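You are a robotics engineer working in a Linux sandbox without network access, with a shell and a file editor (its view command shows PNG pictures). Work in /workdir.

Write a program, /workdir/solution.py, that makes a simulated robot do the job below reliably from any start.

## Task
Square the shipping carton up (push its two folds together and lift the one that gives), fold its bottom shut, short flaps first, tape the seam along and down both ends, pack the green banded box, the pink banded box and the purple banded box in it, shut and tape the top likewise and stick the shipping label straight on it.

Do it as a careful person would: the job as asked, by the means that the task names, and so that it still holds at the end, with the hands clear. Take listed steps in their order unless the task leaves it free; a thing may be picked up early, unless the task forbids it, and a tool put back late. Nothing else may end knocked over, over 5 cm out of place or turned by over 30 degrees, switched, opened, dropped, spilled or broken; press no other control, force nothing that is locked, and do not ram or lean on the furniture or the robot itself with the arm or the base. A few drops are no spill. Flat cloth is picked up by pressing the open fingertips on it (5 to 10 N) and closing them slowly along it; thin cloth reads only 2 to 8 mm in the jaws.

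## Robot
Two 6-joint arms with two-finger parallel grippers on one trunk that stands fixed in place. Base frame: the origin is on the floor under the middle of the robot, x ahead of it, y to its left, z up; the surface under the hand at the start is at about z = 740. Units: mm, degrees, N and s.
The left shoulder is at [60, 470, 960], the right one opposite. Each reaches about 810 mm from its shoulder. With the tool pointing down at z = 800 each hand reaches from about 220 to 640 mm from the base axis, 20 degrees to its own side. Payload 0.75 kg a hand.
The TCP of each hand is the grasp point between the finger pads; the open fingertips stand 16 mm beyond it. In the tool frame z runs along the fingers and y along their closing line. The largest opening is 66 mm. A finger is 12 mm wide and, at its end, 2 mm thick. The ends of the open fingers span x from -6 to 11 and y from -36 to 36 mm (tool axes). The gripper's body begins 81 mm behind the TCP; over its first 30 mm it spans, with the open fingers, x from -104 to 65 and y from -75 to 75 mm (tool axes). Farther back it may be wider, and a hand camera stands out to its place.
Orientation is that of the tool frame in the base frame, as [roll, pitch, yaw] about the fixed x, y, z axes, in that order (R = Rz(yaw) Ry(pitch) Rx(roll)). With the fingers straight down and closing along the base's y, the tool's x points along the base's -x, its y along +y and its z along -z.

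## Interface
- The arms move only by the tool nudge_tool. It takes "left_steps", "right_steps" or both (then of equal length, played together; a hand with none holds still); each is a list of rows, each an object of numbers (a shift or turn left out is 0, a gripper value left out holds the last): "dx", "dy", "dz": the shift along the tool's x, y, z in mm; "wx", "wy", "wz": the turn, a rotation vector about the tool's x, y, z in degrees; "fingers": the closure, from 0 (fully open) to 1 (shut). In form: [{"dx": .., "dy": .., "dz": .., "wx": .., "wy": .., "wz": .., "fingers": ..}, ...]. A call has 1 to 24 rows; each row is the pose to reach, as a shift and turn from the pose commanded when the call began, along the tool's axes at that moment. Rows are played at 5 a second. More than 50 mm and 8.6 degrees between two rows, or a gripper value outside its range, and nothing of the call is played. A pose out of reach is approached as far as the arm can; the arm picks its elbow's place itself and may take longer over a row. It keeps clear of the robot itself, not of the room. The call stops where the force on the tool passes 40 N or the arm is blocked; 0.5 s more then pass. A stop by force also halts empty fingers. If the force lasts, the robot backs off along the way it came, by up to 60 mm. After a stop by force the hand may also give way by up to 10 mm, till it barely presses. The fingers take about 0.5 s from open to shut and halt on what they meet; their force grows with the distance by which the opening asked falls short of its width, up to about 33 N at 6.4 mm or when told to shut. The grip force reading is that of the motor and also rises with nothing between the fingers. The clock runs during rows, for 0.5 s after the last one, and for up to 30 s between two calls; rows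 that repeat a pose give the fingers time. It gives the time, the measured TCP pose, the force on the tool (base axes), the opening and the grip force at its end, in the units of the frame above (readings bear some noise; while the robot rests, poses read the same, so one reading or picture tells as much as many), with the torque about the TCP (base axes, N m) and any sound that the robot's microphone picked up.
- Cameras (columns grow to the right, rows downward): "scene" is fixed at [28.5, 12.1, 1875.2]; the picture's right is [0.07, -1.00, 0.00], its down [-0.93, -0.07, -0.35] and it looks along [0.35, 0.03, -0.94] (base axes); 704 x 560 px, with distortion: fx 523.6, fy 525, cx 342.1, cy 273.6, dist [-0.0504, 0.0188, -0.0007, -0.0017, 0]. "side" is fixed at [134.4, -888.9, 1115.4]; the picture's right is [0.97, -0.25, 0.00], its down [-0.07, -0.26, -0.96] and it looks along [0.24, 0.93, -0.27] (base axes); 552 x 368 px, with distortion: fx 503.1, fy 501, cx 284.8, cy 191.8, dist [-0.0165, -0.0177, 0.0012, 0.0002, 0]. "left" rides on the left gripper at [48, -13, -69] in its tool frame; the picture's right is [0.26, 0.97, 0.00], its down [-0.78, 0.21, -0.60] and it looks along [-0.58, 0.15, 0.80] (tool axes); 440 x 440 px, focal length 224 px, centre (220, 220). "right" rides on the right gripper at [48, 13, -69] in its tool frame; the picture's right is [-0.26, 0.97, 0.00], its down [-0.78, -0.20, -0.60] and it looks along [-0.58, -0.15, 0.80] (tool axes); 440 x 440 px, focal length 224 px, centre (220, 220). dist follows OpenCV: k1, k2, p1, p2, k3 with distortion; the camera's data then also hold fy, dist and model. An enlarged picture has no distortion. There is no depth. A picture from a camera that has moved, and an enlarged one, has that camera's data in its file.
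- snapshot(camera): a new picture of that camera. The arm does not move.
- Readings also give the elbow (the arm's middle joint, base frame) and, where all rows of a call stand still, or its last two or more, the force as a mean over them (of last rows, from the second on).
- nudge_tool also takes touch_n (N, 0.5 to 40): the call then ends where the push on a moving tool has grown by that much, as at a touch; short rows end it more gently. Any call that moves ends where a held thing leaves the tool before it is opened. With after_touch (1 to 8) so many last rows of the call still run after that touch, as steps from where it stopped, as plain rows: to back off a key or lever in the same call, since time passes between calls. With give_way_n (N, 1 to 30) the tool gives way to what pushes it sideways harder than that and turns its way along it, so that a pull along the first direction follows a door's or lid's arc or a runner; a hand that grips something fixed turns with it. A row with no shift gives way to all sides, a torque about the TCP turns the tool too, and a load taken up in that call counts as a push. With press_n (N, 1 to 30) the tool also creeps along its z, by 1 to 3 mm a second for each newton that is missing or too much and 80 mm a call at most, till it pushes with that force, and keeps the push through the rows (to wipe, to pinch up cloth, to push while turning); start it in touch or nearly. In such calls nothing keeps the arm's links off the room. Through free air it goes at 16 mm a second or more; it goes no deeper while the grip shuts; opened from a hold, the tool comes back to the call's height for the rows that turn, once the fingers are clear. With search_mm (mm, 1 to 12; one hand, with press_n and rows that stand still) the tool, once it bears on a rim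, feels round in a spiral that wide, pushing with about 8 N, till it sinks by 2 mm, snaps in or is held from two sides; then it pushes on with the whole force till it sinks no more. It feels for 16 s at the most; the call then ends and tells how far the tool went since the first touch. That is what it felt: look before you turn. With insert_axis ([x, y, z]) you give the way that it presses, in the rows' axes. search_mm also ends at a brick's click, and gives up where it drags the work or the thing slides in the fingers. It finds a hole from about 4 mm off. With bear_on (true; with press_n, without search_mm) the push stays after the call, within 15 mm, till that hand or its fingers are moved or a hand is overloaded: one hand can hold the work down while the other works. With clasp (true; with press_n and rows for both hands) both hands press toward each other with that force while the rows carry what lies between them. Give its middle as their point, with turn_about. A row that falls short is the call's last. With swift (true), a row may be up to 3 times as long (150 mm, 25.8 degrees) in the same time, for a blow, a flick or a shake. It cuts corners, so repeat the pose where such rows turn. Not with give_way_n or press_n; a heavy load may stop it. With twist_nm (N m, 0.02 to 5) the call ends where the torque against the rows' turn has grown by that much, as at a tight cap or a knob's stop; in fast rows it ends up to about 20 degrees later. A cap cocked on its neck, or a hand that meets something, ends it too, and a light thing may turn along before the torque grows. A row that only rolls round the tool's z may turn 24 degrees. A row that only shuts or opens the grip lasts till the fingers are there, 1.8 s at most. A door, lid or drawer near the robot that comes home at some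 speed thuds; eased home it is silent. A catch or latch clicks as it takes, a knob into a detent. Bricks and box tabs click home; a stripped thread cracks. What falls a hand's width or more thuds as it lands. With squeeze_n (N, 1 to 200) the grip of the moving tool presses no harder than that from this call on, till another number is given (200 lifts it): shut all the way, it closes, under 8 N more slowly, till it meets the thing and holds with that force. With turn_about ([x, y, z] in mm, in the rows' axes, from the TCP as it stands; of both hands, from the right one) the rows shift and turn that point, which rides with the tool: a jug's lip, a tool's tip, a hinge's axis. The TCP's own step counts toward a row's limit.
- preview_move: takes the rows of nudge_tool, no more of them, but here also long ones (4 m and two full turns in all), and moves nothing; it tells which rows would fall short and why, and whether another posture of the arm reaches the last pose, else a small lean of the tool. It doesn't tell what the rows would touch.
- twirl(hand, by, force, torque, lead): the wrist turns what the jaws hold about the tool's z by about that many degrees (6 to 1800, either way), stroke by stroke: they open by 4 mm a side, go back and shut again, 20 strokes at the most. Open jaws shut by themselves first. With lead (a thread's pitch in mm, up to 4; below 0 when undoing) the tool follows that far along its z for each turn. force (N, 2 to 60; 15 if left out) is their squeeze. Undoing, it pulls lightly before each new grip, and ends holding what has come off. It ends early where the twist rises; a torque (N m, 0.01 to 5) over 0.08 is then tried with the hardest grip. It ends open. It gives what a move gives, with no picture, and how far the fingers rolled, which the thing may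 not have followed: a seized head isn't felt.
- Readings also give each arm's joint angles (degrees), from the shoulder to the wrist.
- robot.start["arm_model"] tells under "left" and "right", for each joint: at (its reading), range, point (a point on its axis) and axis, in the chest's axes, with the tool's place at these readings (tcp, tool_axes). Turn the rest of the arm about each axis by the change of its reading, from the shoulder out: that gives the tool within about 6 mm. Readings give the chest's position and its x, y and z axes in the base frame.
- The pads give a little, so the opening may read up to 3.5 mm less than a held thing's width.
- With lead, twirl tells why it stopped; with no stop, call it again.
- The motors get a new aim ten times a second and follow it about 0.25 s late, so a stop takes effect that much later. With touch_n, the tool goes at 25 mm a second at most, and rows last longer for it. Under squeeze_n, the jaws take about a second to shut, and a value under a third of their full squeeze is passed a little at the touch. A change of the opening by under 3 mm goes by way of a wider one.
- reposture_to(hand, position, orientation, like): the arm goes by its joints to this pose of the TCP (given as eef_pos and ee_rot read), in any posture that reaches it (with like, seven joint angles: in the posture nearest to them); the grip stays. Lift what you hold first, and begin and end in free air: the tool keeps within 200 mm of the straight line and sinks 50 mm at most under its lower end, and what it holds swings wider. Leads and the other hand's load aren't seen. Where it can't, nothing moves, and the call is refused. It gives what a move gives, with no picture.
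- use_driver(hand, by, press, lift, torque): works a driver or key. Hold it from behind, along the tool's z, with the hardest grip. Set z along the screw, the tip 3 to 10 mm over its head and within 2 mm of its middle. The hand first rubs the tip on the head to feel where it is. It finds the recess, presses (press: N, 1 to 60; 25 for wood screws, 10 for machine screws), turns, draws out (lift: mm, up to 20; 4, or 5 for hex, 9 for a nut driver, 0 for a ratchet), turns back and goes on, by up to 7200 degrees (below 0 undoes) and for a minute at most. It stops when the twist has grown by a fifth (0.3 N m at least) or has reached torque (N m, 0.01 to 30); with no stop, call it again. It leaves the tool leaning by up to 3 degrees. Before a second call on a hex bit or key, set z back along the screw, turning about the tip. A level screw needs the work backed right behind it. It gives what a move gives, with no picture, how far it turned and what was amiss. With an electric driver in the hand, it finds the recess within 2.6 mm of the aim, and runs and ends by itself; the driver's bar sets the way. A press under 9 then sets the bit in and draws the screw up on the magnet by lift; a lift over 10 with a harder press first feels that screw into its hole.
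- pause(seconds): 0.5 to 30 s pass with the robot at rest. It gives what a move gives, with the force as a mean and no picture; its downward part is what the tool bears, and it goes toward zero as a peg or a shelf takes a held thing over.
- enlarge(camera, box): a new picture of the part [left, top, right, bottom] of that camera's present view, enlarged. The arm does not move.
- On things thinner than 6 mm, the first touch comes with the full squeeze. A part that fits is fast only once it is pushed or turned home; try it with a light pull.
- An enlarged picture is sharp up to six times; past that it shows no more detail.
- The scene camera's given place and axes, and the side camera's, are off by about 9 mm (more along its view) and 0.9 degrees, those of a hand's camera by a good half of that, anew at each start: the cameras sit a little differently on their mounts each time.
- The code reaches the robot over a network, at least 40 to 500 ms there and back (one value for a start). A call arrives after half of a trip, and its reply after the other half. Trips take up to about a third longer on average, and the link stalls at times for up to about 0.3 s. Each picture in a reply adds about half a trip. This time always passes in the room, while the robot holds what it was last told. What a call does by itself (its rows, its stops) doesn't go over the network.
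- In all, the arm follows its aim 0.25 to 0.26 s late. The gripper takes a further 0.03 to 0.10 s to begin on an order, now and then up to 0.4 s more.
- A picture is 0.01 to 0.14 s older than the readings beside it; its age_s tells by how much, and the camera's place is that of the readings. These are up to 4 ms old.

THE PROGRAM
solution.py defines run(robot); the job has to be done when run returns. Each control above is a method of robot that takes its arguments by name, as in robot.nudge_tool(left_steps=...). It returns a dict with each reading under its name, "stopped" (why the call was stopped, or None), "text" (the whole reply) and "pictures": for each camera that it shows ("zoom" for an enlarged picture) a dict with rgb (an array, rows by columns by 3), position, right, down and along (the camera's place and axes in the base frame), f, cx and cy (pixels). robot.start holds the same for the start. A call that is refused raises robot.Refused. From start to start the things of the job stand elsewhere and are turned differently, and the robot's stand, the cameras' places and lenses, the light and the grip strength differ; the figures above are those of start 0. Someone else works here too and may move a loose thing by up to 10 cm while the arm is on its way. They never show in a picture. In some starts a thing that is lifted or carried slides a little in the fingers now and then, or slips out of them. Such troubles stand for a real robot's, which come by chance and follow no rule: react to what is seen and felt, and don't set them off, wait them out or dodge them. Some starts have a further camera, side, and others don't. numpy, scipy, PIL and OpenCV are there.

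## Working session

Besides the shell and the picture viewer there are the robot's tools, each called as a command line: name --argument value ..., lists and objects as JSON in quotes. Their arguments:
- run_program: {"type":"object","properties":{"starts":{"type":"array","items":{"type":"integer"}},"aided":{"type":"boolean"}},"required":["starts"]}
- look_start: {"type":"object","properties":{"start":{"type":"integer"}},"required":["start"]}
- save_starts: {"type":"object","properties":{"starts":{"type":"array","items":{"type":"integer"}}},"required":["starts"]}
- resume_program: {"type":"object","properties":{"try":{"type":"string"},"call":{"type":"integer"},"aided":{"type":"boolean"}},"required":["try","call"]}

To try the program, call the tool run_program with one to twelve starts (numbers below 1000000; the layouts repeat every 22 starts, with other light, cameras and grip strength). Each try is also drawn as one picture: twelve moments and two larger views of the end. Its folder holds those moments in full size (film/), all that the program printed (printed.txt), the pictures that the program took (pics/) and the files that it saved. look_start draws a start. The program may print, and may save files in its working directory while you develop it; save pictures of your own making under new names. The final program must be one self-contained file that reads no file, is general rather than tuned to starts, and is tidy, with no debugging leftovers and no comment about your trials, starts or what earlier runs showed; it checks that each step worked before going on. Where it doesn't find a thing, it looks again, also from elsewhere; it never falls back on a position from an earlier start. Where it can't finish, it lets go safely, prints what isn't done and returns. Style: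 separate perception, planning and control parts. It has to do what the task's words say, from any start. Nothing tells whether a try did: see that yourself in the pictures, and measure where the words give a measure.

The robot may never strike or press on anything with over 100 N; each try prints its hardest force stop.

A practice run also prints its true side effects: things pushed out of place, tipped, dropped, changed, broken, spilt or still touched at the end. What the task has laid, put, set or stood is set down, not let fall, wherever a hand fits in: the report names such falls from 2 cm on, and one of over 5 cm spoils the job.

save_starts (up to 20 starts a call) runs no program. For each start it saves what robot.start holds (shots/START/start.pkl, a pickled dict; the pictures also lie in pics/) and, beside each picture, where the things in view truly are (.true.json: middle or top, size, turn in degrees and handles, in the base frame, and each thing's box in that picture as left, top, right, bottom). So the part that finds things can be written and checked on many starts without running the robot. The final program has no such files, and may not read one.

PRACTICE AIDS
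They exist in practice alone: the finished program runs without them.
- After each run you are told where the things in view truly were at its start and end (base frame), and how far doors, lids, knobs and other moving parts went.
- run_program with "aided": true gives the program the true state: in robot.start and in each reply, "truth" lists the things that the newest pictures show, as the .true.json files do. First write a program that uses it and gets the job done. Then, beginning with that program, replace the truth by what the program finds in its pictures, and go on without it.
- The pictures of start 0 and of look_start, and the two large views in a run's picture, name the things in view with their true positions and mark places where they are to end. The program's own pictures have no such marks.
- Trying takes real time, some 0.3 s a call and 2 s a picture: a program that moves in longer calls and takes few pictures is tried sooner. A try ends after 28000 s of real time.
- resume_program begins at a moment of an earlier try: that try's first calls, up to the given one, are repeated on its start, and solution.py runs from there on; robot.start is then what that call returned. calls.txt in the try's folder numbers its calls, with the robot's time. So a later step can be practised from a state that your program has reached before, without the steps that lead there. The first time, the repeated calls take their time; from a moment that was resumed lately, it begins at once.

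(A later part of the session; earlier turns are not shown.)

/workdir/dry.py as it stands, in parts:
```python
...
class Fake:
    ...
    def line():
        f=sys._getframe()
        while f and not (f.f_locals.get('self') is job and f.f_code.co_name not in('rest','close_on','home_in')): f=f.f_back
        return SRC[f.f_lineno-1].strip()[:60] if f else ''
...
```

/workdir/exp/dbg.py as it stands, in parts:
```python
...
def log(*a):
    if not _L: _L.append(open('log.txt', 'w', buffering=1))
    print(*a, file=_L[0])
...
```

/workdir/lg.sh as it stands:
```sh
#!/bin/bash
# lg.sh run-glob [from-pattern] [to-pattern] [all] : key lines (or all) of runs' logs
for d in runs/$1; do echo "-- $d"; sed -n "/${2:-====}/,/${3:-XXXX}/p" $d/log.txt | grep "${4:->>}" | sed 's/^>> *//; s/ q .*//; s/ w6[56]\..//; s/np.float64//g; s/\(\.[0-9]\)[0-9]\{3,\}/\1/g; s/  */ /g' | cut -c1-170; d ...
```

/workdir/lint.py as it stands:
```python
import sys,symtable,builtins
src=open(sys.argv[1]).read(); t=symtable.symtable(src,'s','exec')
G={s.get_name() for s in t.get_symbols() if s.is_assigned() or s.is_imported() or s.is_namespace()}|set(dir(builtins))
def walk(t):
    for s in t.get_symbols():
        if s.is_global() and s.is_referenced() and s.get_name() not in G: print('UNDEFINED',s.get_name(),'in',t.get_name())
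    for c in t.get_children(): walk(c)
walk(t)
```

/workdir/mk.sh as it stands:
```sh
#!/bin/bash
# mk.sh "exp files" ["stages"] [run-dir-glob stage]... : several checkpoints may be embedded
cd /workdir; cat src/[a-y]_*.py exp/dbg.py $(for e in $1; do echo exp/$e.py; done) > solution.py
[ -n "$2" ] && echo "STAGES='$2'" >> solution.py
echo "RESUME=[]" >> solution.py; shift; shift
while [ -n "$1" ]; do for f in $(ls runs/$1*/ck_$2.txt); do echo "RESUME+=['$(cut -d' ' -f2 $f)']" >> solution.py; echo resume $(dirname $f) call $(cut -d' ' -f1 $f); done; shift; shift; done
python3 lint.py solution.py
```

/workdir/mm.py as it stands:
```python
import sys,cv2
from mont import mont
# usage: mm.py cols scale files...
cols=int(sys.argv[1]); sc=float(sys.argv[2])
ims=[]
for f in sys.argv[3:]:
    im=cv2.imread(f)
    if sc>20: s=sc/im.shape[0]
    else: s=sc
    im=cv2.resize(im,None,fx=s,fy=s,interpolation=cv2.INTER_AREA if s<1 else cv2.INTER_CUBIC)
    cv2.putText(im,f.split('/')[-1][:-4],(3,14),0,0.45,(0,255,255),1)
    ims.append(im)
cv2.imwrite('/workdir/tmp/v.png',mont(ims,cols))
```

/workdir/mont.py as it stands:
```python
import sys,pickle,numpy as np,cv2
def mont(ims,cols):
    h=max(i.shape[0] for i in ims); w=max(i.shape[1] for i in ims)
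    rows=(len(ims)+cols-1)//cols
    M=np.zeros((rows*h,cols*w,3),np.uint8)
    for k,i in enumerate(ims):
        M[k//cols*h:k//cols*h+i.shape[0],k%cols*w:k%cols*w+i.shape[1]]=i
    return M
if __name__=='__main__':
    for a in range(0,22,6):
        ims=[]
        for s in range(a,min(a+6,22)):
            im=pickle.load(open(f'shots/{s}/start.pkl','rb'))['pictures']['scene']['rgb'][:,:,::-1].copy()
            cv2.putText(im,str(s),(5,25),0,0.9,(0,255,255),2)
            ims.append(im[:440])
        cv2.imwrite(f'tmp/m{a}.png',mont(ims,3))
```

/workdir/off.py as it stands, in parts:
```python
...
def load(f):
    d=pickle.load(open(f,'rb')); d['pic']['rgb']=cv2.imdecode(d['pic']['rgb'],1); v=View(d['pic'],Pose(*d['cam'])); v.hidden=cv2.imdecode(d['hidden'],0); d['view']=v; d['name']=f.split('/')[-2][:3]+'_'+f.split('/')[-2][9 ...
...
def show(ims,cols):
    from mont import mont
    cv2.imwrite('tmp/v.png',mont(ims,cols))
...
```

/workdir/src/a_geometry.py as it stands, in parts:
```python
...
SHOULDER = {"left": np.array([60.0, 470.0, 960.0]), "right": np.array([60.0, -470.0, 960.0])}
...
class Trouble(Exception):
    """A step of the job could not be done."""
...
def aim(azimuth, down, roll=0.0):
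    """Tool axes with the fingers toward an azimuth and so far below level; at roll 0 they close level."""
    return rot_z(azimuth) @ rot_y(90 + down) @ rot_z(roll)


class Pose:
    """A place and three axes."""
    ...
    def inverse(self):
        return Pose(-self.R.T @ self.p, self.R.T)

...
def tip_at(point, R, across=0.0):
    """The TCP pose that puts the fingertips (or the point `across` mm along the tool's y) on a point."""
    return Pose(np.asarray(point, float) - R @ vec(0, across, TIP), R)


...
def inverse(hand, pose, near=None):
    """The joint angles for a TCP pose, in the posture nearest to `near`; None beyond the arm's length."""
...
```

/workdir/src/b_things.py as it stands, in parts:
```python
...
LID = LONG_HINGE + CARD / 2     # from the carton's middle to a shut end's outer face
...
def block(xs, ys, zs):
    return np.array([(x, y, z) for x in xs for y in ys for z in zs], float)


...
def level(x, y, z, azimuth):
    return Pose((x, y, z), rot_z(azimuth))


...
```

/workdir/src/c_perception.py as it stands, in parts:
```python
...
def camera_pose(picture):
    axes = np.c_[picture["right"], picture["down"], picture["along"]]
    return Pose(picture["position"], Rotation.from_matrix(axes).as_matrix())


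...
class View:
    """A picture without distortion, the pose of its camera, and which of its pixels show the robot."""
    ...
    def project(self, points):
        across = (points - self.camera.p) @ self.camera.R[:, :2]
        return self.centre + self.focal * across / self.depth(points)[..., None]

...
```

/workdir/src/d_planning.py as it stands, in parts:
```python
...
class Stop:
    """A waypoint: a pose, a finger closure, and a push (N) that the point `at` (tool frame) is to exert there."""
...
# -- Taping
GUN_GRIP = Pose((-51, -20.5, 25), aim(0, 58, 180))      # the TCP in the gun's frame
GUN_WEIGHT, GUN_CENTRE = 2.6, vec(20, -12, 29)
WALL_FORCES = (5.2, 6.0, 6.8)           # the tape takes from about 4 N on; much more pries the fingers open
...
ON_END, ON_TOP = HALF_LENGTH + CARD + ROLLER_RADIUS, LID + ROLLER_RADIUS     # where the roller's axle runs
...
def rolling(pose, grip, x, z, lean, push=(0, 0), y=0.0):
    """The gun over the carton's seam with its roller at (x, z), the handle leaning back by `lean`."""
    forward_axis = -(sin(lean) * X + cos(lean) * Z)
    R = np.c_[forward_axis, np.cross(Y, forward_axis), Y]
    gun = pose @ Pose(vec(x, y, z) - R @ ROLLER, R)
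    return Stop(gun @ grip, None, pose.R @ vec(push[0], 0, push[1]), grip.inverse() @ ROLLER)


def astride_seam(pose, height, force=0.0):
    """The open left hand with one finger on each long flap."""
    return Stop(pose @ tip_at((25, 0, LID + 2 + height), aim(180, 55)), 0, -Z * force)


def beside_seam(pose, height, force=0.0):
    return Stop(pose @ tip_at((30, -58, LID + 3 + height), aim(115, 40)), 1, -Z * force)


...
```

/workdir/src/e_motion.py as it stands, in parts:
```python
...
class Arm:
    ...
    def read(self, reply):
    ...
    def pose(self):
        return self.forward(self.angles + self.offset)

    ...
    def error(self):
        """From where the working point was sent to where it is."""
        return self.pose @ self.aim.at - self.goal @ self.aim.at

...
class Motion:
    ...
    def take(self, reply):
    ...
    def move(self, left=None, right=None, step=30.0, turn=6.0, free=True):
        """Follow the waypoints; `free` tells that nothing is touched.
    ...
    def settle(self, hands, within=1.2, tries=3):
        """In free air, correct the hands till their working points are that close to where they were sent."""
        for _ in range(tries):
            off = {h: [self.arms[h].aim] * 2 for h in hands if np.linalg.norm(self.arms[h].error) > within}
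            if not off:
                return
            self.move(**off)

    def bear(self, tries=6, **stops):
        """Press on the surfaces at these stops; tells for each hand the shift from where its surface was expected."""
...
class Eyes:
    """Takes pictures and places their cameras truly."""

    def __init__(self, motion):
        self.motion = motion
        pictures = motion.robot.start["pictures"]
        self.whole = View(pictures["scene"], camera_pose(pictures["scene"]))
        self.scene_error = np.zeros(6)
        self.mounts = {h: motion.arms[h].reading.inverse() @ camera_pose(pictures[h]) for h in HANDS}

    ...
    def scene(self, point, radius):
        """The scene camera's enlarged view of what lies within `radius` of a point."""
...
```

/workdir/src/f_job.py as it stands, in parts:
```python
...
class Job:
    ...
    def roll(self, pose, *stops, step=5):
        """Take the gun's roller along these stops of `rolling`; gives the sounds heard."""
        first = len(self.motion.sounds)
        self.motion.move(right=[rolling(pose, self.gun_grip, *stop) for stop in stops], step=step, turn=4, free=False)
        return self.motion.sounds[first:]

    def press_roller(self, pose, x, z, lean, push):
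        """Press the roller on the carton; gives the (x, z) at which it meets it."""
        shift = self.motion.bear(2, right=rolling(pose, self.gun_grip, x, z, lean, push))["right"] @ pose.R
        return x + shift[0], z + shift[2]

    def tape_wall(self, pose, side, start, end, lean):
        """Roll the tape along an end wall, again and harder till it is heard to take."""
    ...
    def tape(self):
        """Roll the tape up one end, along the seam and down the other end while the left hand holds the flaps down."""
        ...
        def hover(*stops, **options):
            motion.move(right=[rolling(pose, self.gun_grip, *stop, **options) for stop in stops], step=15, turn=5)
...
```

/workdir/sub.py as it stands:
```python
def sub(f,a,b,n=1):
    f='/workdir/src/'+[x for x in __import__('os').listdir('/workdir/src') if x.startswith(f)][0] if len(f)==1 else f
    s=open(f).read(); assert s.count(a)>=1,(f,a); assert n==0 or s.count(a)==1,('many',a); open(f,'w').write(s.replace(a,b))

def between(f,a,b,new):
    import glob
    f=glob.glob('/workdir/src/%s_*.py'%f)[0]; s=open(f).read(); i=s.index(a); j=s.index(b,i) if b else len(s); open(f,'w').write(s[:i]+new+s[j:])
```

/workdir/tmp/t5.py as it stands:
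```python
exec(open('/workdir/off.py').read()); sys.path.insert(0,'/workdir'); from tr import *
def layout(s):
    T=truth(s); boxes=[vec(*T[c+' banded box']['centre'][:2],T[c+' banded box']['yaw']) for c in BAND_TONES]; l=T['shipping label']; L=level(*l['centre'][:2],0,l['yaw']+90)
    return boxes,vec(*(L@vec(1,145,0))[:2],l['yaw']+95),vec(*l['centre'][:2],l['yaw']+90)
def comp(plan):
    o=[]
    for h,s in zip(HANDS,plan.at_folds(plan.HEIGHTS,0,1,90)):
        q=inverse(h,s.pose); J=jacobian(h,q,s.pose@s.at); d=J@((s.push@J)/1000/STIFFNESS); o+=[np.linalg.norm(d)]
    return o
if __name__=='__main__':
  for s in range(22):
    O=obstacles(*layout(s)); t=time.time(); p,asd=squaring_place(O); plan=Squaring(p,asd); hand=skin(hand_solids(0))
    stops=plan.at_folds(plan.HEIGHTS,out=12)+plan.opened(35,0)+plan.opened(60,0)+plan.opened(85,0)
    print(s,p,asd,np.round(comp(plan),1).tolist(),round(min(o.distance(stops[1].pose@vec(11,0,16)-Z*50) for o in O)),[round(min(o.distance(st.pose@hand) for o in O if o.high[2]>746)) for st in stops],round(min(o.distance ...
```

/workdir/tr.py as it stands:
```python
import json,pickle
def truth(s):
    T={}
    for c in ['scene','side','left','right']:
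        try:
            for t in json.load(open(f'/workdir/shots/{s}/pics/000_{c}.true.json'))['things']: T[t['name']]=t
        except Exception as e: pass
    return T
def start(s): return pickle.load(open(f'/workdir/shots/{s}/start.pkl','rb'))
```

```bash
cd /workdir && export OMP_NUM_THREADS=1 && (time python3 dry.py 3 8 14 2>&1 | grep -E '^(take_gun|tape|put_gun)' | cut -c1-150) && sed -i 's/^GUN_GRIP = Pose((-51, -20.5, 25), aim(0, 58, 180))/GUN_GRIP = Pose((-48, -20.5, 20), aim(0, 50, 180))/' src/d_planning.py && echo ---- && python3 dry.py 3 8 14 2>&1 | grep -E '^(take_gun|tape|put_gun)' | cut -c1-150
```

```text
----
tape r slack n3 18@3 18@8 18@14 | self.motion.move(right=[rolling(pose, self.gun_grip, *stop) 
put_gun_back r obst-1 n1 1@8 | motion.move(right=back, step=12)
put_gun_back2 r obst-1 n1 1@8 | motion.move(right=back, step=12)
real	0m48.469s
user	1m12.294s
sys	0m1.641s
```

```bash
cd /workdir && PYTHONPATH=. python3 - <<'E'
from sub import sub
sub('f',"log('>> gun width', width)","log('>> gun width', width, motion.reply['right_grip_force'])")
E
./mk.sh "" "over take_gun tape put_gun_back" 060_start47 over
```

```text
resume runs/060_start47 call 126
```

resume_program --try "060_start47" --call 126 --aided true

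```text
start 47: the program ran to its end; ended at 476 s after 70 calls; force stops 0; side effects: tape gun is still touched; parcel back bottom is still touched; picture: runs/061_start47/film.png
truly, at the start (base frame, mm): shipping carton middle [418.0, 101.0, 742.0], turned -97.0 degrees; green banded box middle [569.0, 420.0, 800.0], turned 103.0 degrees; shipping carton inside top [360.0, 108.0, 826.0], turned -97.0 degrees; pink banded box middle [472.0, 394.0, 800.0], turned 105.0 degrees; purple banded box middle [376.0, 368.0, 800.0], turned 107.0 degrees; shipping label middle [397.0, -402.0, 821.0], turned -97.0 degrees; shipping carton back wall middle [398.0, -63.0, 751.0], turned to 178.0 degrees (shut 90.0, open 0.0); shipping carton back bottom flap middle [292.0, -49.0, 751.0], turned to 0.0 degrees (shut 90.0, open 0.0); shipping carton right wall middle [393.0, -100.0, 745.0], turned to 2.0 degrees (shut 90.0, open 0.0); shipping carton right bottom flap middle [291.0, -87.0, 745.0], turned to -0.0 degrees (shut 90.0, open 0.0); shipping carton back top flap middle [503.0, -76.0, 751.0], turned to 0.0 degrees (shut 90.0, open 0.0); shipping carton front bottom flap middle [313.0, 114.0, 742.0], turned to 0.0 degrees (shut 90.0, open 0.0); red tape gun middle [413.0, -260.0, 775.0], turned -2.0 degrees; goods board middle [472.0, 394.0, 743.0], turned 105.0 degrees; shipping carton left wall middle [423.0, 138.0, 749.0], turned to 2.0 degrees (shut 90.0, open 0.0); shipping carton left bottom flap middle [321.0, 151.0, 749.0], turned to 0.0 degrees (shut 90.0, open 0.0)
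truly, at the end (base frame, mm): shipping carton middle [307.0, -101.0, 888.0], turned -35.0 degrees; green banded box middle [569.0, 420.0, 800.0], turned 103.0 degrees; shipping carton inside top [355.0, -32.0, 947.0], turned -35.0 degrees; pink banded box middle [472.0, 394.0, 800.0], turned 105.0 degrees; purple banded box middle [376.0, 368.0, 800.0], turned 107.0 degrees; shipping label middle [397.0, -402.0, 821.0], turned -97.0 degrees; shipping carton back bottom flap middle [374.0, 7.0, 952.0], turned to 90.4 degrees (shut 90.0, open 0.0); red tape gun middle [161.0, 98.0, 999.0], turned -29.0 degrees; shipping carton back wall middle [398.0, 41.0, 888.0], turned to 87.9 degrees (shut 90.0, open 0.0); shipping carton left bottom flap middle [288.0, 17.0, 945.0], turned to 94.6 degrees (shut 90.0, open 0.0); shipping carton front bottom flap middle [331.0, -66.0, 952.0], turned to 90.2 degrees (shut 90.0, open 0.0); shipping carton right bottom flap middle [418.0, -77.0, 946.0], turned to 94.3 degrees (shut 90.0, open 0.0); shipping carton left wall middle [253.0, 40.0, 888.0], turned to 92.1 degrees (shut 90.0, open 0.0); shipping carton right wall middle [453.0, -99.0, 888.0], turned to 92.1 degrees (shut 90.0, open 0.0); shipping carton back top flap middle [398.0, 41.0, 781.0], turned to 0.3 degrees (shut 90.0, open 0.0); shipping carton left top flap middle [253.0, 40.0, 785.0], turned to 0.0 degrees (shut 90.0, open 0.0)
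truly, parts that move: shipping carton back wall turns from 90 (shut) to 0 (open) degrees: 178 at the start, 45 to 178 on the way, 87.9 at the end; shipping carton back bottom flap turns from 90 (shut) to 0 (open) degrees: 0 at the start, 0 to 90.5 on the way, 90.4 at the end; shipping carton right wall turns from 90 (shut) to 0 (open) degrees: 2 at the start, 2 to 135 on the way, 92.1 at the end; shipping carton right bottom flap turns from 90 (shut) to 0 (open) degrees: -0 at the start, -0 to 155.1 on the way, 94.3 at the end; shipping carton back top flap turns from 90 (shut) to 0 (open) degrees: 0 at the start, -0.1 to 3.2 on the way, 0.3 at the end; shipping carton front bottom flap turns from 90 (shut) to 0 (open) degrees: 0 at the start, 0 to 90.5 on the way, 90.2 at the end; shipping carton left wall turns from 90 (shut) to 0 (open) degrees: 2 at the start, 2 to 135 on the way, 92.1 at the end; shipping carton left bottom flap turns from 90 (shut) to 0 (open) degrees: 0 at the start, 0 to 155.4 on the way, 94.6 at the end
TROUBLE in tape the tape does not take on the carton's end
```

```bash
cd /workdir && ./lg.sh '061_start47' '==== take' 'XXX' . | cut -c1-110 | grep -v ' l tip' | sed -n '8,80p'
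```

```text
 #132 t339 r tip 376 -279 804 err -0.2 1.3 -0.1 r0.5 F -1 2 3 w46.1
 #133 t341 r tip 376 -279 804 err 0.2 0.4 -0.3 r0.2 F -4 -2 1 w46.1
 #134 t342 r tip 376 -279 754 err -0.3 0.9 1.2 r0.2 F -4 -3 6 w46.1
gun width 22.0 21.0
grip [-47.5 -20.5 20.8]
 #137 t349 r tip 397 -263 910 err -1.2 -2.9 -3.6 r1.0 F -10 -4 -3 w22.0
 #138 t352 r tip 462 -242 986 err -1.0 -3.0 -6.1 r1.3 F -13 -3 -5 w22.0
==== tape #139 t352
#140 true [353.8 -29.8 888.1] az 145.2 up [ 0 0 -100] th 92 baB=53 frB=53 leB=95 riB=94
seen [353.1 -33.3 144.9 86.5] 1.00 0.82
 #141 t357 r tip 542 -214 1134 err 3.3 -5.2 -9.9 r1.6 F 11 2 -3 w22.0
 #149 t373 r tip 612 -190 1002 err -0.9 2.1 -0.3 r0.4 F -10 -2 -3 w22.0
 #150 t374 r tip 609 -188 1002 err 0.7 0.8 -6.6 r0.9 F 19 2 -3 w22.0
 #151 t376 r tip 609 -188 1002 err 0.6 0.9 -6.4 r0.9 F 7 2 -5 w22.0
 #152 t377 r tip 609 -188 1002 err -0.4 0.6 -9.4 r0.9 F 21 3 -6 w22.0
 #153 t378 r tip 609 -188 1002 err -1.3 0.9 -3.5 r0.7 F 6 2 -10 w22.0
 #154 t379 r tip 609 -188 1002 err 0.8 0.8 -1.2 r0.2 F 25 3 -6 w22.0
 #155 t380 r tip 597 -179 1002 err -5.3 3.4 2.1 r1.0 F 26 1 -6 w22.2
 !! ['heard: rip']
 #156 t382 r tip 591 -175 1002 err -3.0 -0.2 3.5 r0.8 F 25 0 -6 w22.6
 #157 t384 r tip 588 -174 1024 err -5.8 4.8 0.6 r1.7 F 9 -2 -11 w23.4
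wall -126 [6.5 3.4 0.1] 23.4
 #158 t386 r tip 588 -174 1046 err -6.3 5.1 0.7 r1.6 F 10 -1 -10 w23.4
 !! ['heard: rip']
 #159 t392 r tip 560 -153 1109 err -1.9 0.4 3.9 r0.4 F 21 5 0 w22.2
 #160 t397 r tip 502 -113 1142 err -0.6 -2.1 5.0 r0.4 F 17 8 2 w21.8
 #161 t399 r tip 502 -113 1134 err -2.2 -4.4 9.8 r1.1 F 11 6 9 w21.8
 !! ['heard: rip']
 #162 t400 r tip 502 -113 1142 err -3.1 -3.9 1.3 r1.6 F -10 -6 -6 w21.8
top 5.1 lid 87.7
 #163 t404 r tip 446 -73 1147 err 0.0 -5.7 1.5 r1.8 F 11 8 5 w22.0
 !! ['heard: rip, rip']
 #166 t417 r tip 351 -7 1152 err -2.7 -4.5 2.8 r0.3 F -3 -7 -4 w22.0
 !! ['heard: rip, rip, rip']
 #167 t419 r tip 336 4 1153 err -3.0 -4.6 1.2 r0.7 F -2 -9 -6 w22.0
 #168 t420 r tip 336 4 1153 err -2.9 -4.5 1.2 r0.7 F -2 -10 -6 w22.0
 #169 t421 r tip 336 4 1154 err -3.2 -4.2 -0.1 r0.8 F -3 -10 -7 w22.0
 #170 t426 r tip 242 70 1139 err -3.4 -2.0 3.3 r1.1 F 0 -13 -6 w22.0
 #171 t429 r tip 203 97 1133 err -5.3 -2.0 0.9 r1.7 F 2 -15 -8 w22.0
 !! ['heard: snap']
 #172 t435 r tip 138 143 1076 err -2.8 -1.2 12.5 r1.5 F 5 -21 -8 w22.0
 #173 t436 r tip 138 143 1063 err -3.5 -0.3 11.0 r1.5 F -5 20 -2 w22.0
 #174 t437 r tip 138 143 1063 err -3.3 0.3 8.3 r1.4 F 4 -15 -7 w22.0
 #175 t439 r tip 138 143 1063 err -0.4 -0.4 7.4 r1.0 F 5 -21 -7 w22.0
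 #176 t440 r tip 138 143 1063 err -0.7 0.1 2.5 r0.4 F -1 0 -1 w22.0
 #177 t441 r tip 150 134 1063 err 4.1 -1.5 -0.5 r1.6 F -7 24 -4 w23.5
 #178 t442 r tip 156 130 1063 err -2.0 -1.2 1.3 r1.0 F -9 28 -2 w23.5
 #179 t445 r tip 157 129 1041 err -2.7 -0.6 8.4 r1.1 F -6 4 2 w23.6
wall 128 [-0.3 0.5 10.4] 23.6
 #180 t447 r tip 157 129 1020 err -2.7 -0.7 8.7 r1.2 F -6 4 2 w24.1
 #181 t449 r tip 138 143 1020 err -2.4 -1.9 1.8 r0.2 F 2 -16 -5 w23.5
 #182 t452 r tip 138 143 1063 err -2.7 0.5 2.3 r0.4 F 2 -3 -9 w23.5
 #183 t453 r tip 138 143 1063 err -2.2 0.5 -0.9 r0.3 F 0 -1 -8 w23.5
 #184 t454 r tip 150 134 1063 err 5.8 -2.3 0.9 r1.8 F -9 27 -2 w24.5
 !! ['heard: rip']
 #185 t455 r tip 158 129 1063 err -1.9 0.1 2.4 r1.2 F -10 28 -2 w24.5
 #186 t458 r tip 159 128 1041 err -1.9 -1.2 9.6 r1.4 F -6 3 2 w25.0
wall 126 [-1.4 0.2 11.7] 25.0
 #187 t460 r tip 159 128 1020 err -2.2 -1.2 8.5 r1.4 F -7 4 2 w25.1
 #188 t462 r tip 138 143 1020 err -0.7 -1.9 1.7 r0.3 F 4 -19 -5 w23.1
 #189 t464 r tip 138 143 1063 err -0.8 -0.3 4.8 r0.7 F 2 -5 -8 w23.3
 #190 t466 r tip 138 143 1063 err 0.3 -0.1 3.7 r0.6 F -5 19 -1 w23.3
 #191 t467 r tip 138 143 1063 err -0.1 0.3 -1.0 r0.4 F 1 -10 -4 w23.3
 #192 t468 r tip 150 134 1063 err 5.2 -1.7 0.7 r2.0 F -10 28 -3 w24.4
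 #193 t470 r tip 158 129 1063 err -1.0 -0.7 3.2 r1.4 F -10 27 -2 w24.8
 #194 t472 r tip 160 127 1041 err -2.3 -1.8 7.8 r1.6 F -9 22 -1 w25.3
wall 125 [-2.2 0.2 10.5] 25.3
 #195 t474 r tip 160 127 1020 err -1.7 -1.8 9.1 r1.5 F -7 4 3 w25.6
 #196 t476 r tip 138 143 1020 err -1.1 -0.6 0.6 r0.3 F 5 -19 -5 w23.1
TROUBLE the tape does not take on the carton's end
```

```bash
cd /workdir && ls runs/061_start47/film | tail -4; python3 mm.py 2 0.9 $(ls runs/061_start47/film/* | tail -2)
```

```text
08_252s.png
09_328s.png
10_392s.png
11_476s.png
```

View /workdir/tmp/v.png

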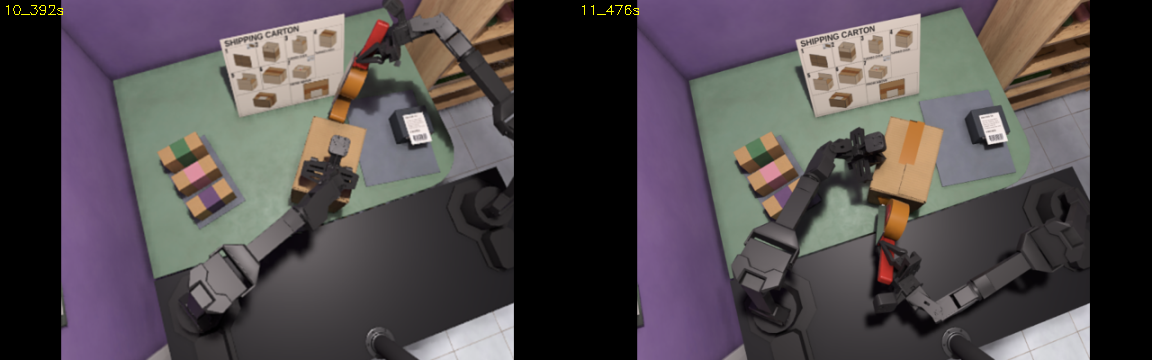

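```bash
cd /workdir && sed -i 's/^GUN_GRIP = Pose((-48, -20.5, 20), aim(0, 50, 180))/GUN_GRIP = Pose((-51, -20.5, 25), aim(0, 58, 180))/' src/d_planning.py && cat > tmp/a4.py <<'E'
exec(open('off.py').read())
def info(place,zc,grip,x,z,lean):
    p=rolling(level(place[0],place[1],zc,place[2]),grip,x,z,lean).pose; q=inverse('right',p)
    r=np.linalg.norm(p@(Z*-200)-SHOULDER['right'])
    return r,q
for pitch in (58,66):
  grip=Pose((-51,-20.5,25),aim(0,pitch,180))
  for place in ((355,-25,148),(340,-45,148)):
    print('pitch',pitch,place)
    for name,x,zs,leans in (('first',-ON_END,(14,62),(-45,-60,-75)),('top0',-104,(ON_TOP,),(-10,0,10)),('top1',112,(ON_TOP,),(0,10,20,30,40)),('last',ON_END,(55,6),(56,65,75,85))):
        for lean in leans:
            o=[]
            for zc in (888,807):
                for z in zs:
                    r,q=info(place,zc,grip,x,z,lean); o.append('%3.0f '%r+('[%4.0f %4.0f %4.0f]'%tuple(q[3:]) if q is not None else ' '*16))
            print(' ',name,lean,*o)
E
python3 tmp/a4.py; python3 - <<'E'
import glob,json
o=[]
for f in sorted(glob.glob('/workdir/shots/*/pics/*scene.true.json'))[:3]:
    d=json.load(open(f)); d=d if isinstance(d,list) else d.get('things',d)
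    print([ (t['name'],t.get('centre'),t.get('size'),t.get('yaw')) for t in d if 'carton' not in t['name'] and 'banded' not in t['name']])
E
```

```text
pitch 58 (355, -25, 148)
  first -45 546 [  71   67  -45] 559 [  68   70  -37] 533 [  76   64  -57] 539 [  73   65  -50]
  first -60 563 [  78   74  -38] 570 [  76   76  -32] 561 [  81   72  -48] 561 [  79   73  -43]
  first -75 577 [  85   79  -31] 577 [  84   80  -26] 584 [  86   79  -37] 578 [  86   79  -34]
  top0 -10 511 [  42   47  -40] 470 [  54   37  -56]
  top0 0 499 [  30   40  -36] 455 [  43   28  -52]
  top0 10 487 [  14   34  -28] 441 [  24   20  -39]
  top1 0 480 [ -15   34   18] 434 [ -25   20   29]
  top1 10 490 [ -32   40   27] 445 [ -46   28   44]
  top1 20 500 [ -45   47   31] 457 [ -58   37   49]
  top1 30 510 [ -55   53   33] 470 [ -66   46   50]
  top1 40 518 [ -63   59   33] 483 [ -72   54   49]
  last 56 535 [ -75   69   33] 521 [ -78   67   41] 515 [ -80   66   46] 508 [ -83   65   54]
  last 65 543 [ -80   73   30] 532 [ -82   72   38] 528 [ -84   71   42] 525 [ -86   71   49]
  last 75 549 [ -85   77   27] 543 [ -87   76   34] 542 [ -88   76   38] 543 [ -89   76   43]
  last 85 554 [ -91   80   24] 553 [ -92   80   29] 554 [ -92   80   32] 560 [ -93   80   36]
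pitch 58 (340, -45, 148)
  first -45 528 [  72   68  -49] 541 [  70   70  -41] 514 [  77   65  -61] 521 [  74   66  -54]
  first -60 546 [  79   75  -43] 553 [  77   76  -36] 543 [  81   73  -52] 543 [  80   74  -47]
  first -75 559 [  86   81  -36] 560 [  85   81  -31] 567 [  87   80  -43] 561 [  86   80  -39]
  top0 -10 492 [  44   47  -43] 449 [  57   37  -60]
  top0 0 481 [  32   40  -39] 434 [  47   28  -56]
  top0 10 468 [  15   33  -30] 420 [  27   19  -42]
  top1 0 461 [ -17   34   20] 413 [ -29   19   33]
  top1 10 472 [ -34   40   30] 425 [ -49   28   48]
  top1 20 483 [ -47   47   34] 438 [ -60   38   52]
  top1 30 493 [ -57   54   36] 452 [ -68   47   53]
  top1 40 501 [ -65   60   36] 466 [ -73   55   52]
  last 56 520 [ -76   70   36] 506 [ -78   69   44] 499 [ -80   68   49] 492 [ -83   67   57]
  last 65 528 [ -80   75   33] 517 [ -82   73   41] 513 [ -84   73   45] 510 [ -86   72   52]
  last 75 535 [ -85   79   30] 528 [ -87   78   37] 527 [ -88   78   41] 528 [ -89   78   46]
  last 85 540 [ -91   82   27] 538 [ -91   82   33] 539 [ -92   82   36] 545 [ -92   82   40]
pitch 66 (355, -25, 148)
  first -45 521 [  81   60  -55] 533 [  77   61  -47] 510 [  88   59  -68] 515 [  84   59  -60]
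  first -60 538 [  87   67  -48] 544 [  84   67  -41] 537 [  90   67  -57] 536 [  88   67  -52]
  first -75 550 [  92   72  -40] 550 [  91   72  -35] 559 [  94   73  -47] 552 [  93   72  -43]
  top0 -10 486 [  55   38  -53] 447 [  75   32  -76]
  top0 0 475 [  45   31  -51] 433 [  71   22  -79]
  top0 10 463 [  29   23  -43] 419 [  64   12  -80]
  top1 0 455 [ -26   22   28] 410 [ -63   11   67]
  top1 10 465 [ -45   29   39] 421 [ -72   21   69]
  top1 20 474 [ -57   37   43] 433 [ -77   31   68]
  top1 30 483 [ -66   44   43] 445 [ -81   40   64]
  top1 40 491 [ -73   50   42] 458 [ -85   47   61]
  last 56 509 [ -83   61   41] 495 [ -87   60   50] 489 [ -90   60   56] 483 [ -94   60   63]
  last 65 516 [ -87   65   38] 506 [ -90   65   46] 502 [ -92   65   51] 500 [ -95   65   57]
  last 75 522 [ -92   69   34] 517 [ -94   69   41] 515 [ -96   70   45] 517 [ -97   70   51]
  last 85 527 [ -96   72   31] 526 [ -98   73   37] 527 [ -99   74   40] 533 [-100   74   44]
pitch 66 (340, -45, 148)
  first -45 502 [  82   61  -59] 515 [  78   63  -50] 491 [  89   60  -71] 496 [  85   61  -64]
  first -60 520 [  87   68  -51] 526 [  85   69  -44] 519 [  91   68  -61] 518 [  89   68  -56]
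  first -75 533 [  93   74  -44] 533 [  91   74  -39] 542 [  94   74  -51] 535 [  93   74  -47]
  top0 -10 467 [  58   38  -56] 426 [  77   33  -80]
  top0 0 456 [  48   31  -54] 412 [  74   23  -83]
  top0 10 444 [  32   23  -46] 398 [  70   12  -86]
  top1 0 436 [ -29   22   32] 389 [ -70   11   74]
  top1 10 446 [ -48   30   42] 401 [ -76   22   73]
  top1 20 457 [ -59   38   46] 414 [ -79   32   71]
  top1 30 466 [ -67   45   46] 427 [ -83   41   67]
  top1 40 475 [ -74   52   45] 440 [ -86   49   63]
  last 56 493 [ -84   63   44] 479 [ -88   62   53] 473 [ -90   62   58] 467 [ -94   62   66]
  last 65 501 [ -87   67   41] 490 [ -91   67   49] 486 [ -92   67   53] 484 [ -95   67   60]
  last 75 507 [ -92   71   37] 501 [ -94   71   44] 500 [ -95   72   48] 502 [ -97   72   53]
  last 85 512 [ -96   75   33] 511 [ -98   75   39] 512 [ -98   76   43] 519 [ -99   76   47]
[('shipping label', [406.0, -404.0, 821.0], [76.0, 114.0, 0.0], -88.0)]
[('shipping label', [513.0, -417.0, 821.0], [76.0, 114.0, 0.0], -90.0), ('goods board', [496.0, 440.0, 743.0], [190.0, 300.0, 6.0], -105.0), ('red tape gun', [511.0, -275.0, 775.0], [307.0, 125.0, 58.0], 5.0)]
[('shipping label', [412.0, -404.0, 821.0], [76.0, 114.0, 0.0], -77.0), ('red tape gun', [378.0, -266.0, 775.0], [307.0, 125.0, 58.0], 18.0), ('goods board', [491.0, 460.0, 743.0], [190.0, 300.0, 6.0], 112.0)]
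```

```bash
cd /workdir && cat > tmp/a5.py <<'E'
exec(open('off.py').read())
from tr import start
ims=[]
for s in range(22):
    p=start(s)['pictures']['scene']; c=camera_pose(p)
    xs,ys=np.meshgrid(np.arange(1000,100,-4.),np.arange(500,-600,-4.),indexing='ij')
    P=np.dstack([xs,ys,np.full_like(xs,740)]); L=(P-c.p)@c.R; n=L[...,:2]/L[...,2:]; r2=(n**2).sum(-1,keepdims=True); k=p.get('dist',[0,0])
    u=(n*(1+k[0]*r2+k[1]*r2*r2)*p['f']+[p['cx'],p['cy']]).astype(np.float32)
    im=cv2.remap(p['rgb'][...,::-1].copy(),u,None,1)
    f=lambda x,y:(int((500-y)/4),int((1000-x)/4))
    cv2.line(im,f(355,-25),f(743,-268),(0,255,255)); cv2.line(im,f(190,500),f(190,-600),(0,0,255)); cv2.line(im,f(650,500),f(650,-600),(0,255,0))
    cv2.putText(im,'%d'%s,(3,14),0,.45,(255,255,0)); ims.append(im)
show(ims,6)
E
python3 tmp/a5.py
```

```text
(no output)
```

View /workdir/tmp/v.png

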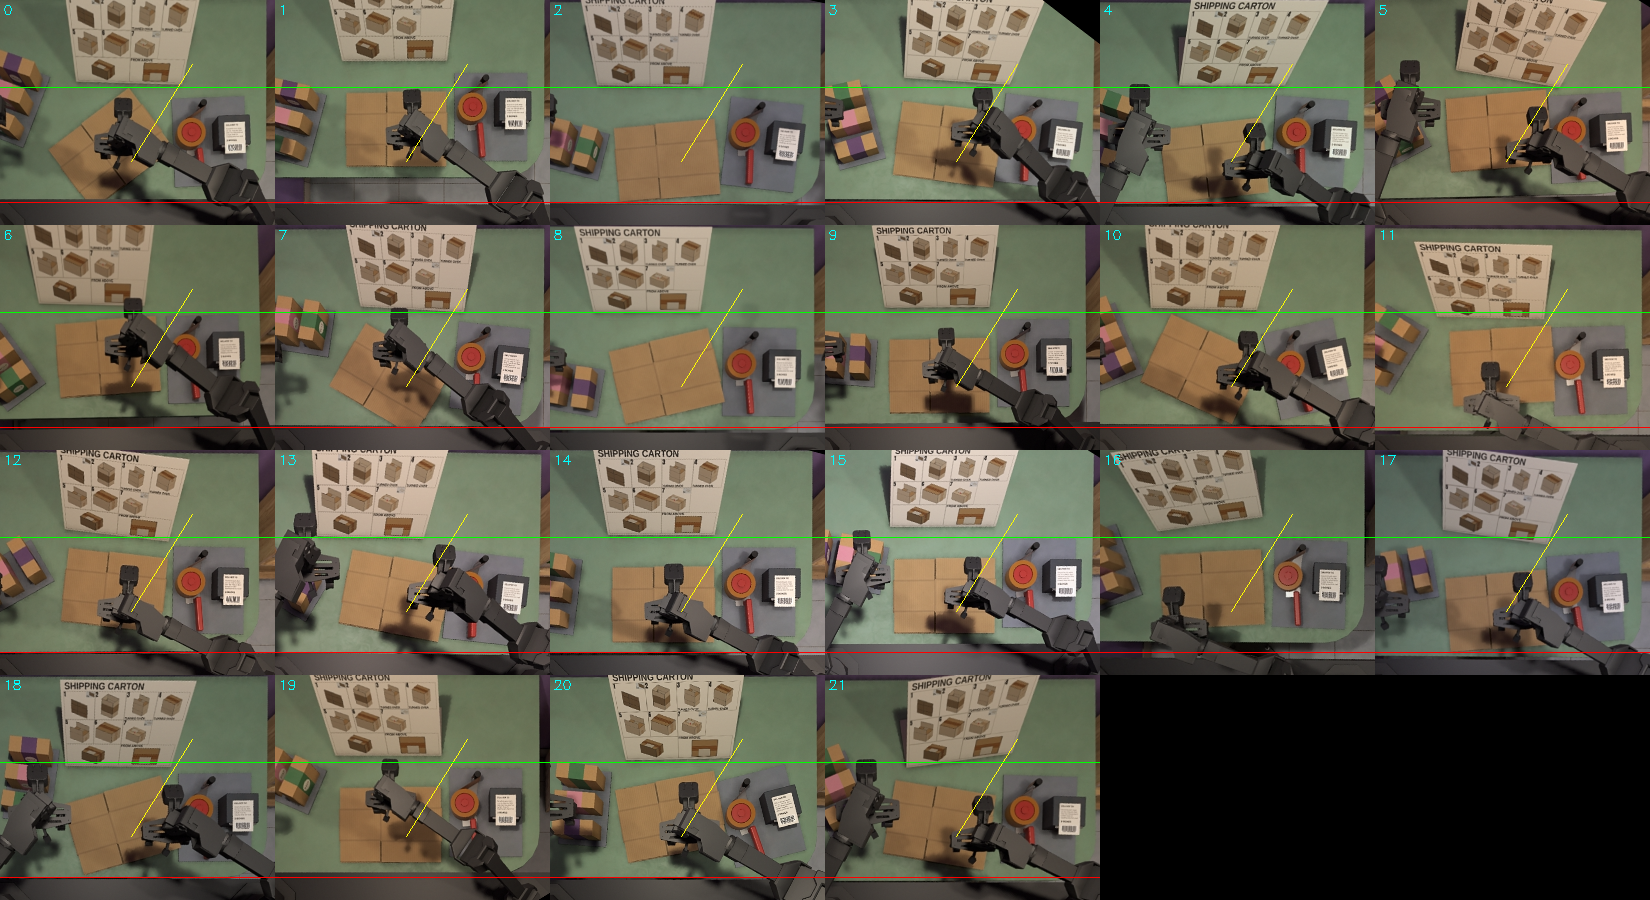

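```bash
cd /workdir && cat > tmp/a6.py <<'E'
exec(open('off.py').read())
from tr import start
A=[]
for s in range(22):
    p=start(s)['pictures']['scene']; c=camera_pose(p)
    xs,ys=np.meshgrid(np.arange(260,120,-1.),np.arange(200,-100,-4.),indexing='ij')
    P=np.dstack([xs,ys,np.full_like(xs,740)]); L=(P-c.p)@c.R; n=L[...,:2]/L[...,2:]; r2=(n**2).sum(-1,keepdims=True); k=p.get('dist',[0,0])
    u=(n*(1+k[0]*r2+k[1]*r2*r2)*p['f']+[p['cx'],p['cy']]).astype(np.float32)
    g=np.median(np.log(cv2.remap(p['rgb'].astype(np.float32),u,None,1).mean(2)+10),axis=1); d=g[:-4]-g[4:]
    A.append((c.p[0],c.p[2],xs[d.argmax()+2,0],d.max()))
A=np.array(A); print(A[A[:,0].argsort()].round(1).T)
from scipy.optimize import least_squares
r=least_squares(lambda v:A[:,0]+(v[0]-A[:,0])*(A[:,1]-740)/(A[:,1]-v[1])-A[:,2],[190,800],loss='soft_l1',f_scale=8); print(r.x,r.fun)
E
python3 tmp/a6.py; python3 mm.py 2 1.0 start0/pics/000_side.png shots/4/pics/*side.png
```

```text
[[ -42.5  -26.8   -3.8    7.3   28.5   43.5   65.1   74.6   86.4  119.1  128.1  140.   141.7  149.5  151.4  151.5  153.5  173.2  183.1  185.6  276.5  290.5]
 [2254.2 2229.5 1863.6 2239.8 1875.2 1891.3 1907.3 1919.3 1912.5 1910.9 1890.3 1857.4 1871.7 1858.4 1892.3 1903.2 1883.4 1907.  1905.5 1865.7 1891.  1905.3]
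 [ 212.   252.   234.   227.   204.   189.   187.   200.   204.   179.   192.   187.   203.   192.   190.   195.   217.   181.   174.   187.   234.   164. ]
 [   0.4    0.3    1.     0.3    0.2    0.3    0.5    0.6    0.7    1.     1.2    0.1    1.3    1.4    1.1    1.1    0.7    1.2    1.     0.9    0.4    0.4]]
[185.1 904.3] [  7.5   5.8  17.7 -10.6  -2.  -26.7 -16.6   2.9   6.  -40.7  -2.9   3.7  -4.4  19.6   0.6 -20.1 -64.2  11.4   2.5   0.7  -0.8  16.8]
```

View /workdir/tmp/v.png

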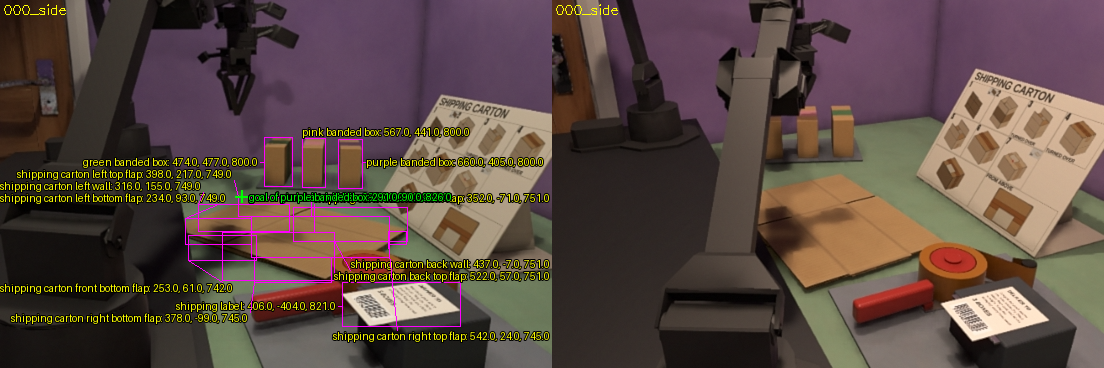

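```bash
cd /workdir && cat > tmp/a7.py <<'E'
exec(open('off.py').read())
from tr import start
ims=[]
for s in range(22):
    p=start(s)['pictures'].get('side')
    if not p: continue
    v=View(p,camera_pose(p)); im=(255*(p['rgb'][...,::-1]/255.)**0.55).astype(np.uint8).copy()
    print(s,p['position'])
    if p['position'][0]<330: continue
    for z,c in ((770,(255,0,0)),(800,(0,255,0)),(833,(0,255,255))):
        for u in v.project(block((187,),np.arange(-600,600,40),(z,))): cv2.circle(im,tuple(u.round().astype(int).tolist()),1,c,-1)
    ims.append(im)
show(ims[:4],2)
E
python3 tmp/a7.py
```

```text
0 [ 134.4 -888.9 1115.4]
1 [ 301.5 -870.9 1202.1]
2 [ 246.3 -906.4 1187.9]
3 [ -847.7 -1019.7  1536.1]
4 [  24.  -805.8 1235.3]
5 [-268.  -982.8 1476.3]
6 [ 600.9 -830.  1306.4]
7 [ 130.1 -878.5 1283.4]
8 [ 107.  -804.4 1338.3]
9 [  363.7 -1205.4  1385.8]
10 [ 654.7 -830.5 1360. ]
11 [ -29.2 -755.1 1283.3]
12 [-307.7 -578.2 1182.7]
13 [ -309.2 -1000.3  1410.1]
14 [ 183.4 -824.8 1324.6]
15 [ 209.2 -891.9 1275. ]
16 [  196.5 -1232.6  1313.6]
17 [ 662.3 -835.8 1237.5]
18 [ 153.5 -885.9 1301.8]
19 [-574.8 -875.6 1365. ]
20 [   77.5 -1214.3  1269.8]
21 [ 334.8 -895.7 1305.8]
```

View /workdir/tmp/v.png

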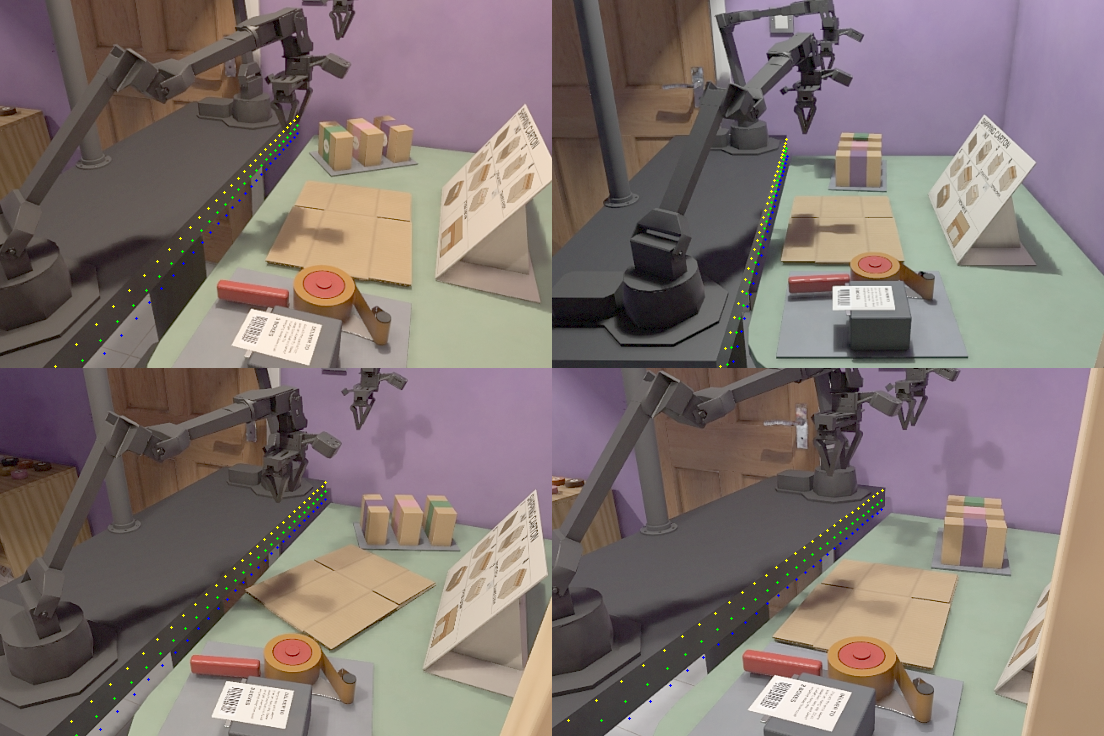

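```bash
cd /workdir && export OMP_NUM_THREADS=1 && PYTHONPATH=. python3 - <<'E'
from sub import sub, between
sub('b','(-700, 700), 800)','(-700, 700), 833)')
sub('d','GUN_GRIP = Pose((-51, -20.5, 25)','GUN_GRIP = Pose((-45, -20.5, 26)')
between('d','WALL_FORCES =','ON_END, ON_TOP','''WALL_FORCES = (5.5, 6.3, 7.0)           # the tape takes from about 4 N on
SEAM_FORCE = 10.0
''')
sub('d','''def rolling(pose,''','''def wall_lean(pose, side, z):
    """The gun stands as square to an end wall as the table and the robot's plate allow, lest it pry the fingers open."""
    return -62.0 if side < 0 else np.interp(pose.p[2] + z, (815, 865), (68, 81))


def rolling(pose,''')
between('f','    def tape_wall','    def tape(self)','''    def tape_wall(self, pose, side, start, end):
        """Roll the tape along an end wall, again and harder till it is heard to take."""
        def at(x, z, push=(0, 0)):
            return x, z, wall_lean(pose, side, z), push
        rips, clear = 0, side * (ON_END + 15)
        for force in WALL_FORCES:
            push, first = (-side * force, 0), len(self.motion.sounds)
            self.roll(pose, at(clear, start))
            self.motion.settle(["right"], 2.5, 4)
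            x, _ = self.press_roller(pose, *at(side * ON_END, start, push))
            self.roll(pose, at(x, start + 22 * np.sign(end - start), push), step=3)
            log('>> wall %.0f' % x, self.right.error @ pose.R, self.right.width)
            if self.right.error[2] > 20:                    # caught on the rim
                self.roll(pose, at(clear, start))
                start -= 10
                continue
            self.roll(pose, at(x, end, push), step=3)
            rips += self.motion.sounds[first:].count("rip")
            if rips >= 2:
                return self.motion.sounds[first:]
            self.roll(pose, at(clear, end))
        raise Trouble("the tape does not take on the carton's end")

''')
between('f','        hover((-165, 40, -30)','        motion.move(left=[beside_seam(pose, top), beside_seam(pose, 70)]','''        lean, down = wall_lean(pose, -1, 14), (0, -SEAM_FORCE)
        hover((-165, 40, -30), (-155, 14, lean))
        first = self.tape_wall(pose, -1, 14, 58)
        mark = len(motion.sounds)
        self.roll(pose, (-ON_END, 62, lean, (1.2, 0)), (-134, 83, -45, (1.2, 0)), (-104, 90, -3), step=4)
        _, lid = self.press_roller(pose, -104, ON_TOP, -3, down)
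        log('>> top', top, 'lid', lid)
        self.roll(pose, (-55, lid, -3, down))
        motion.move(left=[astride_seam(pose, 0), astride_seam(pose, 40), beside_seam(pose, 31)], free=False)
        motion.bear(left=beside_seam(pose, top, 18))
        self.roll(pose, (20, lid, 8, down))
        _, lid = self.press_roller(pose, 20, lid, 8, down)
        self.roll(pose, (112, lid, 18, down))
        self.roll(pose, (116, lid + 2, 20), (126, lid + 4, 45), (146, lid, 62), (152, 62, wall_lean(pose, 1, 62)))
        seam = motion.sounds[mark:]
        last = self.tape_wall(pose, 1, 49, 8)
        log('>> lid', lid, 'heard', *[''.join(s[0] for s in part) + '|' for part in (first, seam, last)])
        self.roll(pose, (160, 14, 62), (170, 120, 30), step=10)
        motion.move(right=rolling(pose, self.gun_grip, -60, 120, 0))
''')
sub('d','return Stop(pose @ tip_at((25, 0, LID + 2 + height), aim(180, 55)), 0, -Z * force)','return Stop(pose @ tip_at((30, 0, LID + 2 + height), aim(180, 55)), 0, -Z * force)')
E
python3 dry.py 3 8 14 15 2>&1 | cut -c1-150
```

```text
start r slack n3 4@3 6@14 25@15 | 
lay_out drag obst-2 n1 -9@8 | met = motion.bear(**named(on_flat(self.place, 7))).values()
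square l obst-11 n2 0@8 4@3 | outcome = self.raise_fold(plan, wanted)
square r obst-2 n2 -3@8 -1@3 | outcome = self.raise_fold(plan, wanted)
square r obst-4 n2 5@14 5@15 | met = motion.bear(**named(plan.beside_folds(8)))
fold_bottom_longs l carton n4 5@3 5@8 5@14 5@15 | motion.together([shifted(clear, along * 150 + Z * 30, along 
fold_bottom_longs r carton n4 5@3 5@8 5@14 5@15 | motion.together([shifted(clear, along * 150 + Z * 30, along 
take_gun r obst-1 n1 4@8 | motion.move(right=gun @ GUN_GRIP, step=10)
put_gun_back r obst-1 n1 3@8 | motion.move(right=[pivot[0].shifted(Z * -2)] * 2, free=False
pack l carton n4 -2@3 -2@8 -2@14 -2@15 | motion.move(left=[back, back.shifted(Z * 120)], step=12)
fold_top l carton n4 -1@3 -1@8 -1@14 -1@15 | motion.together([shifted(clear, along * 150 + Z * 30, along 
fold_top r carton n4 -1@3 -1@8 -1@14 -1@15 | motion.together([shifted(clear, along * 150 + Z * 30, along 
take_gun2 r obst-1 n1 4@8 | motion.move(right=gun @ GUN_GRIP, step=10)
put_gun_back2 r obst-1 n1 3@8 | motion.move(right=[pivot[0].shifted(Z * -2)] * 2, free=False
take_label r obst-1 n4 -4@8 -3@3 3@14 3@15 | motion.move(right=before)
```

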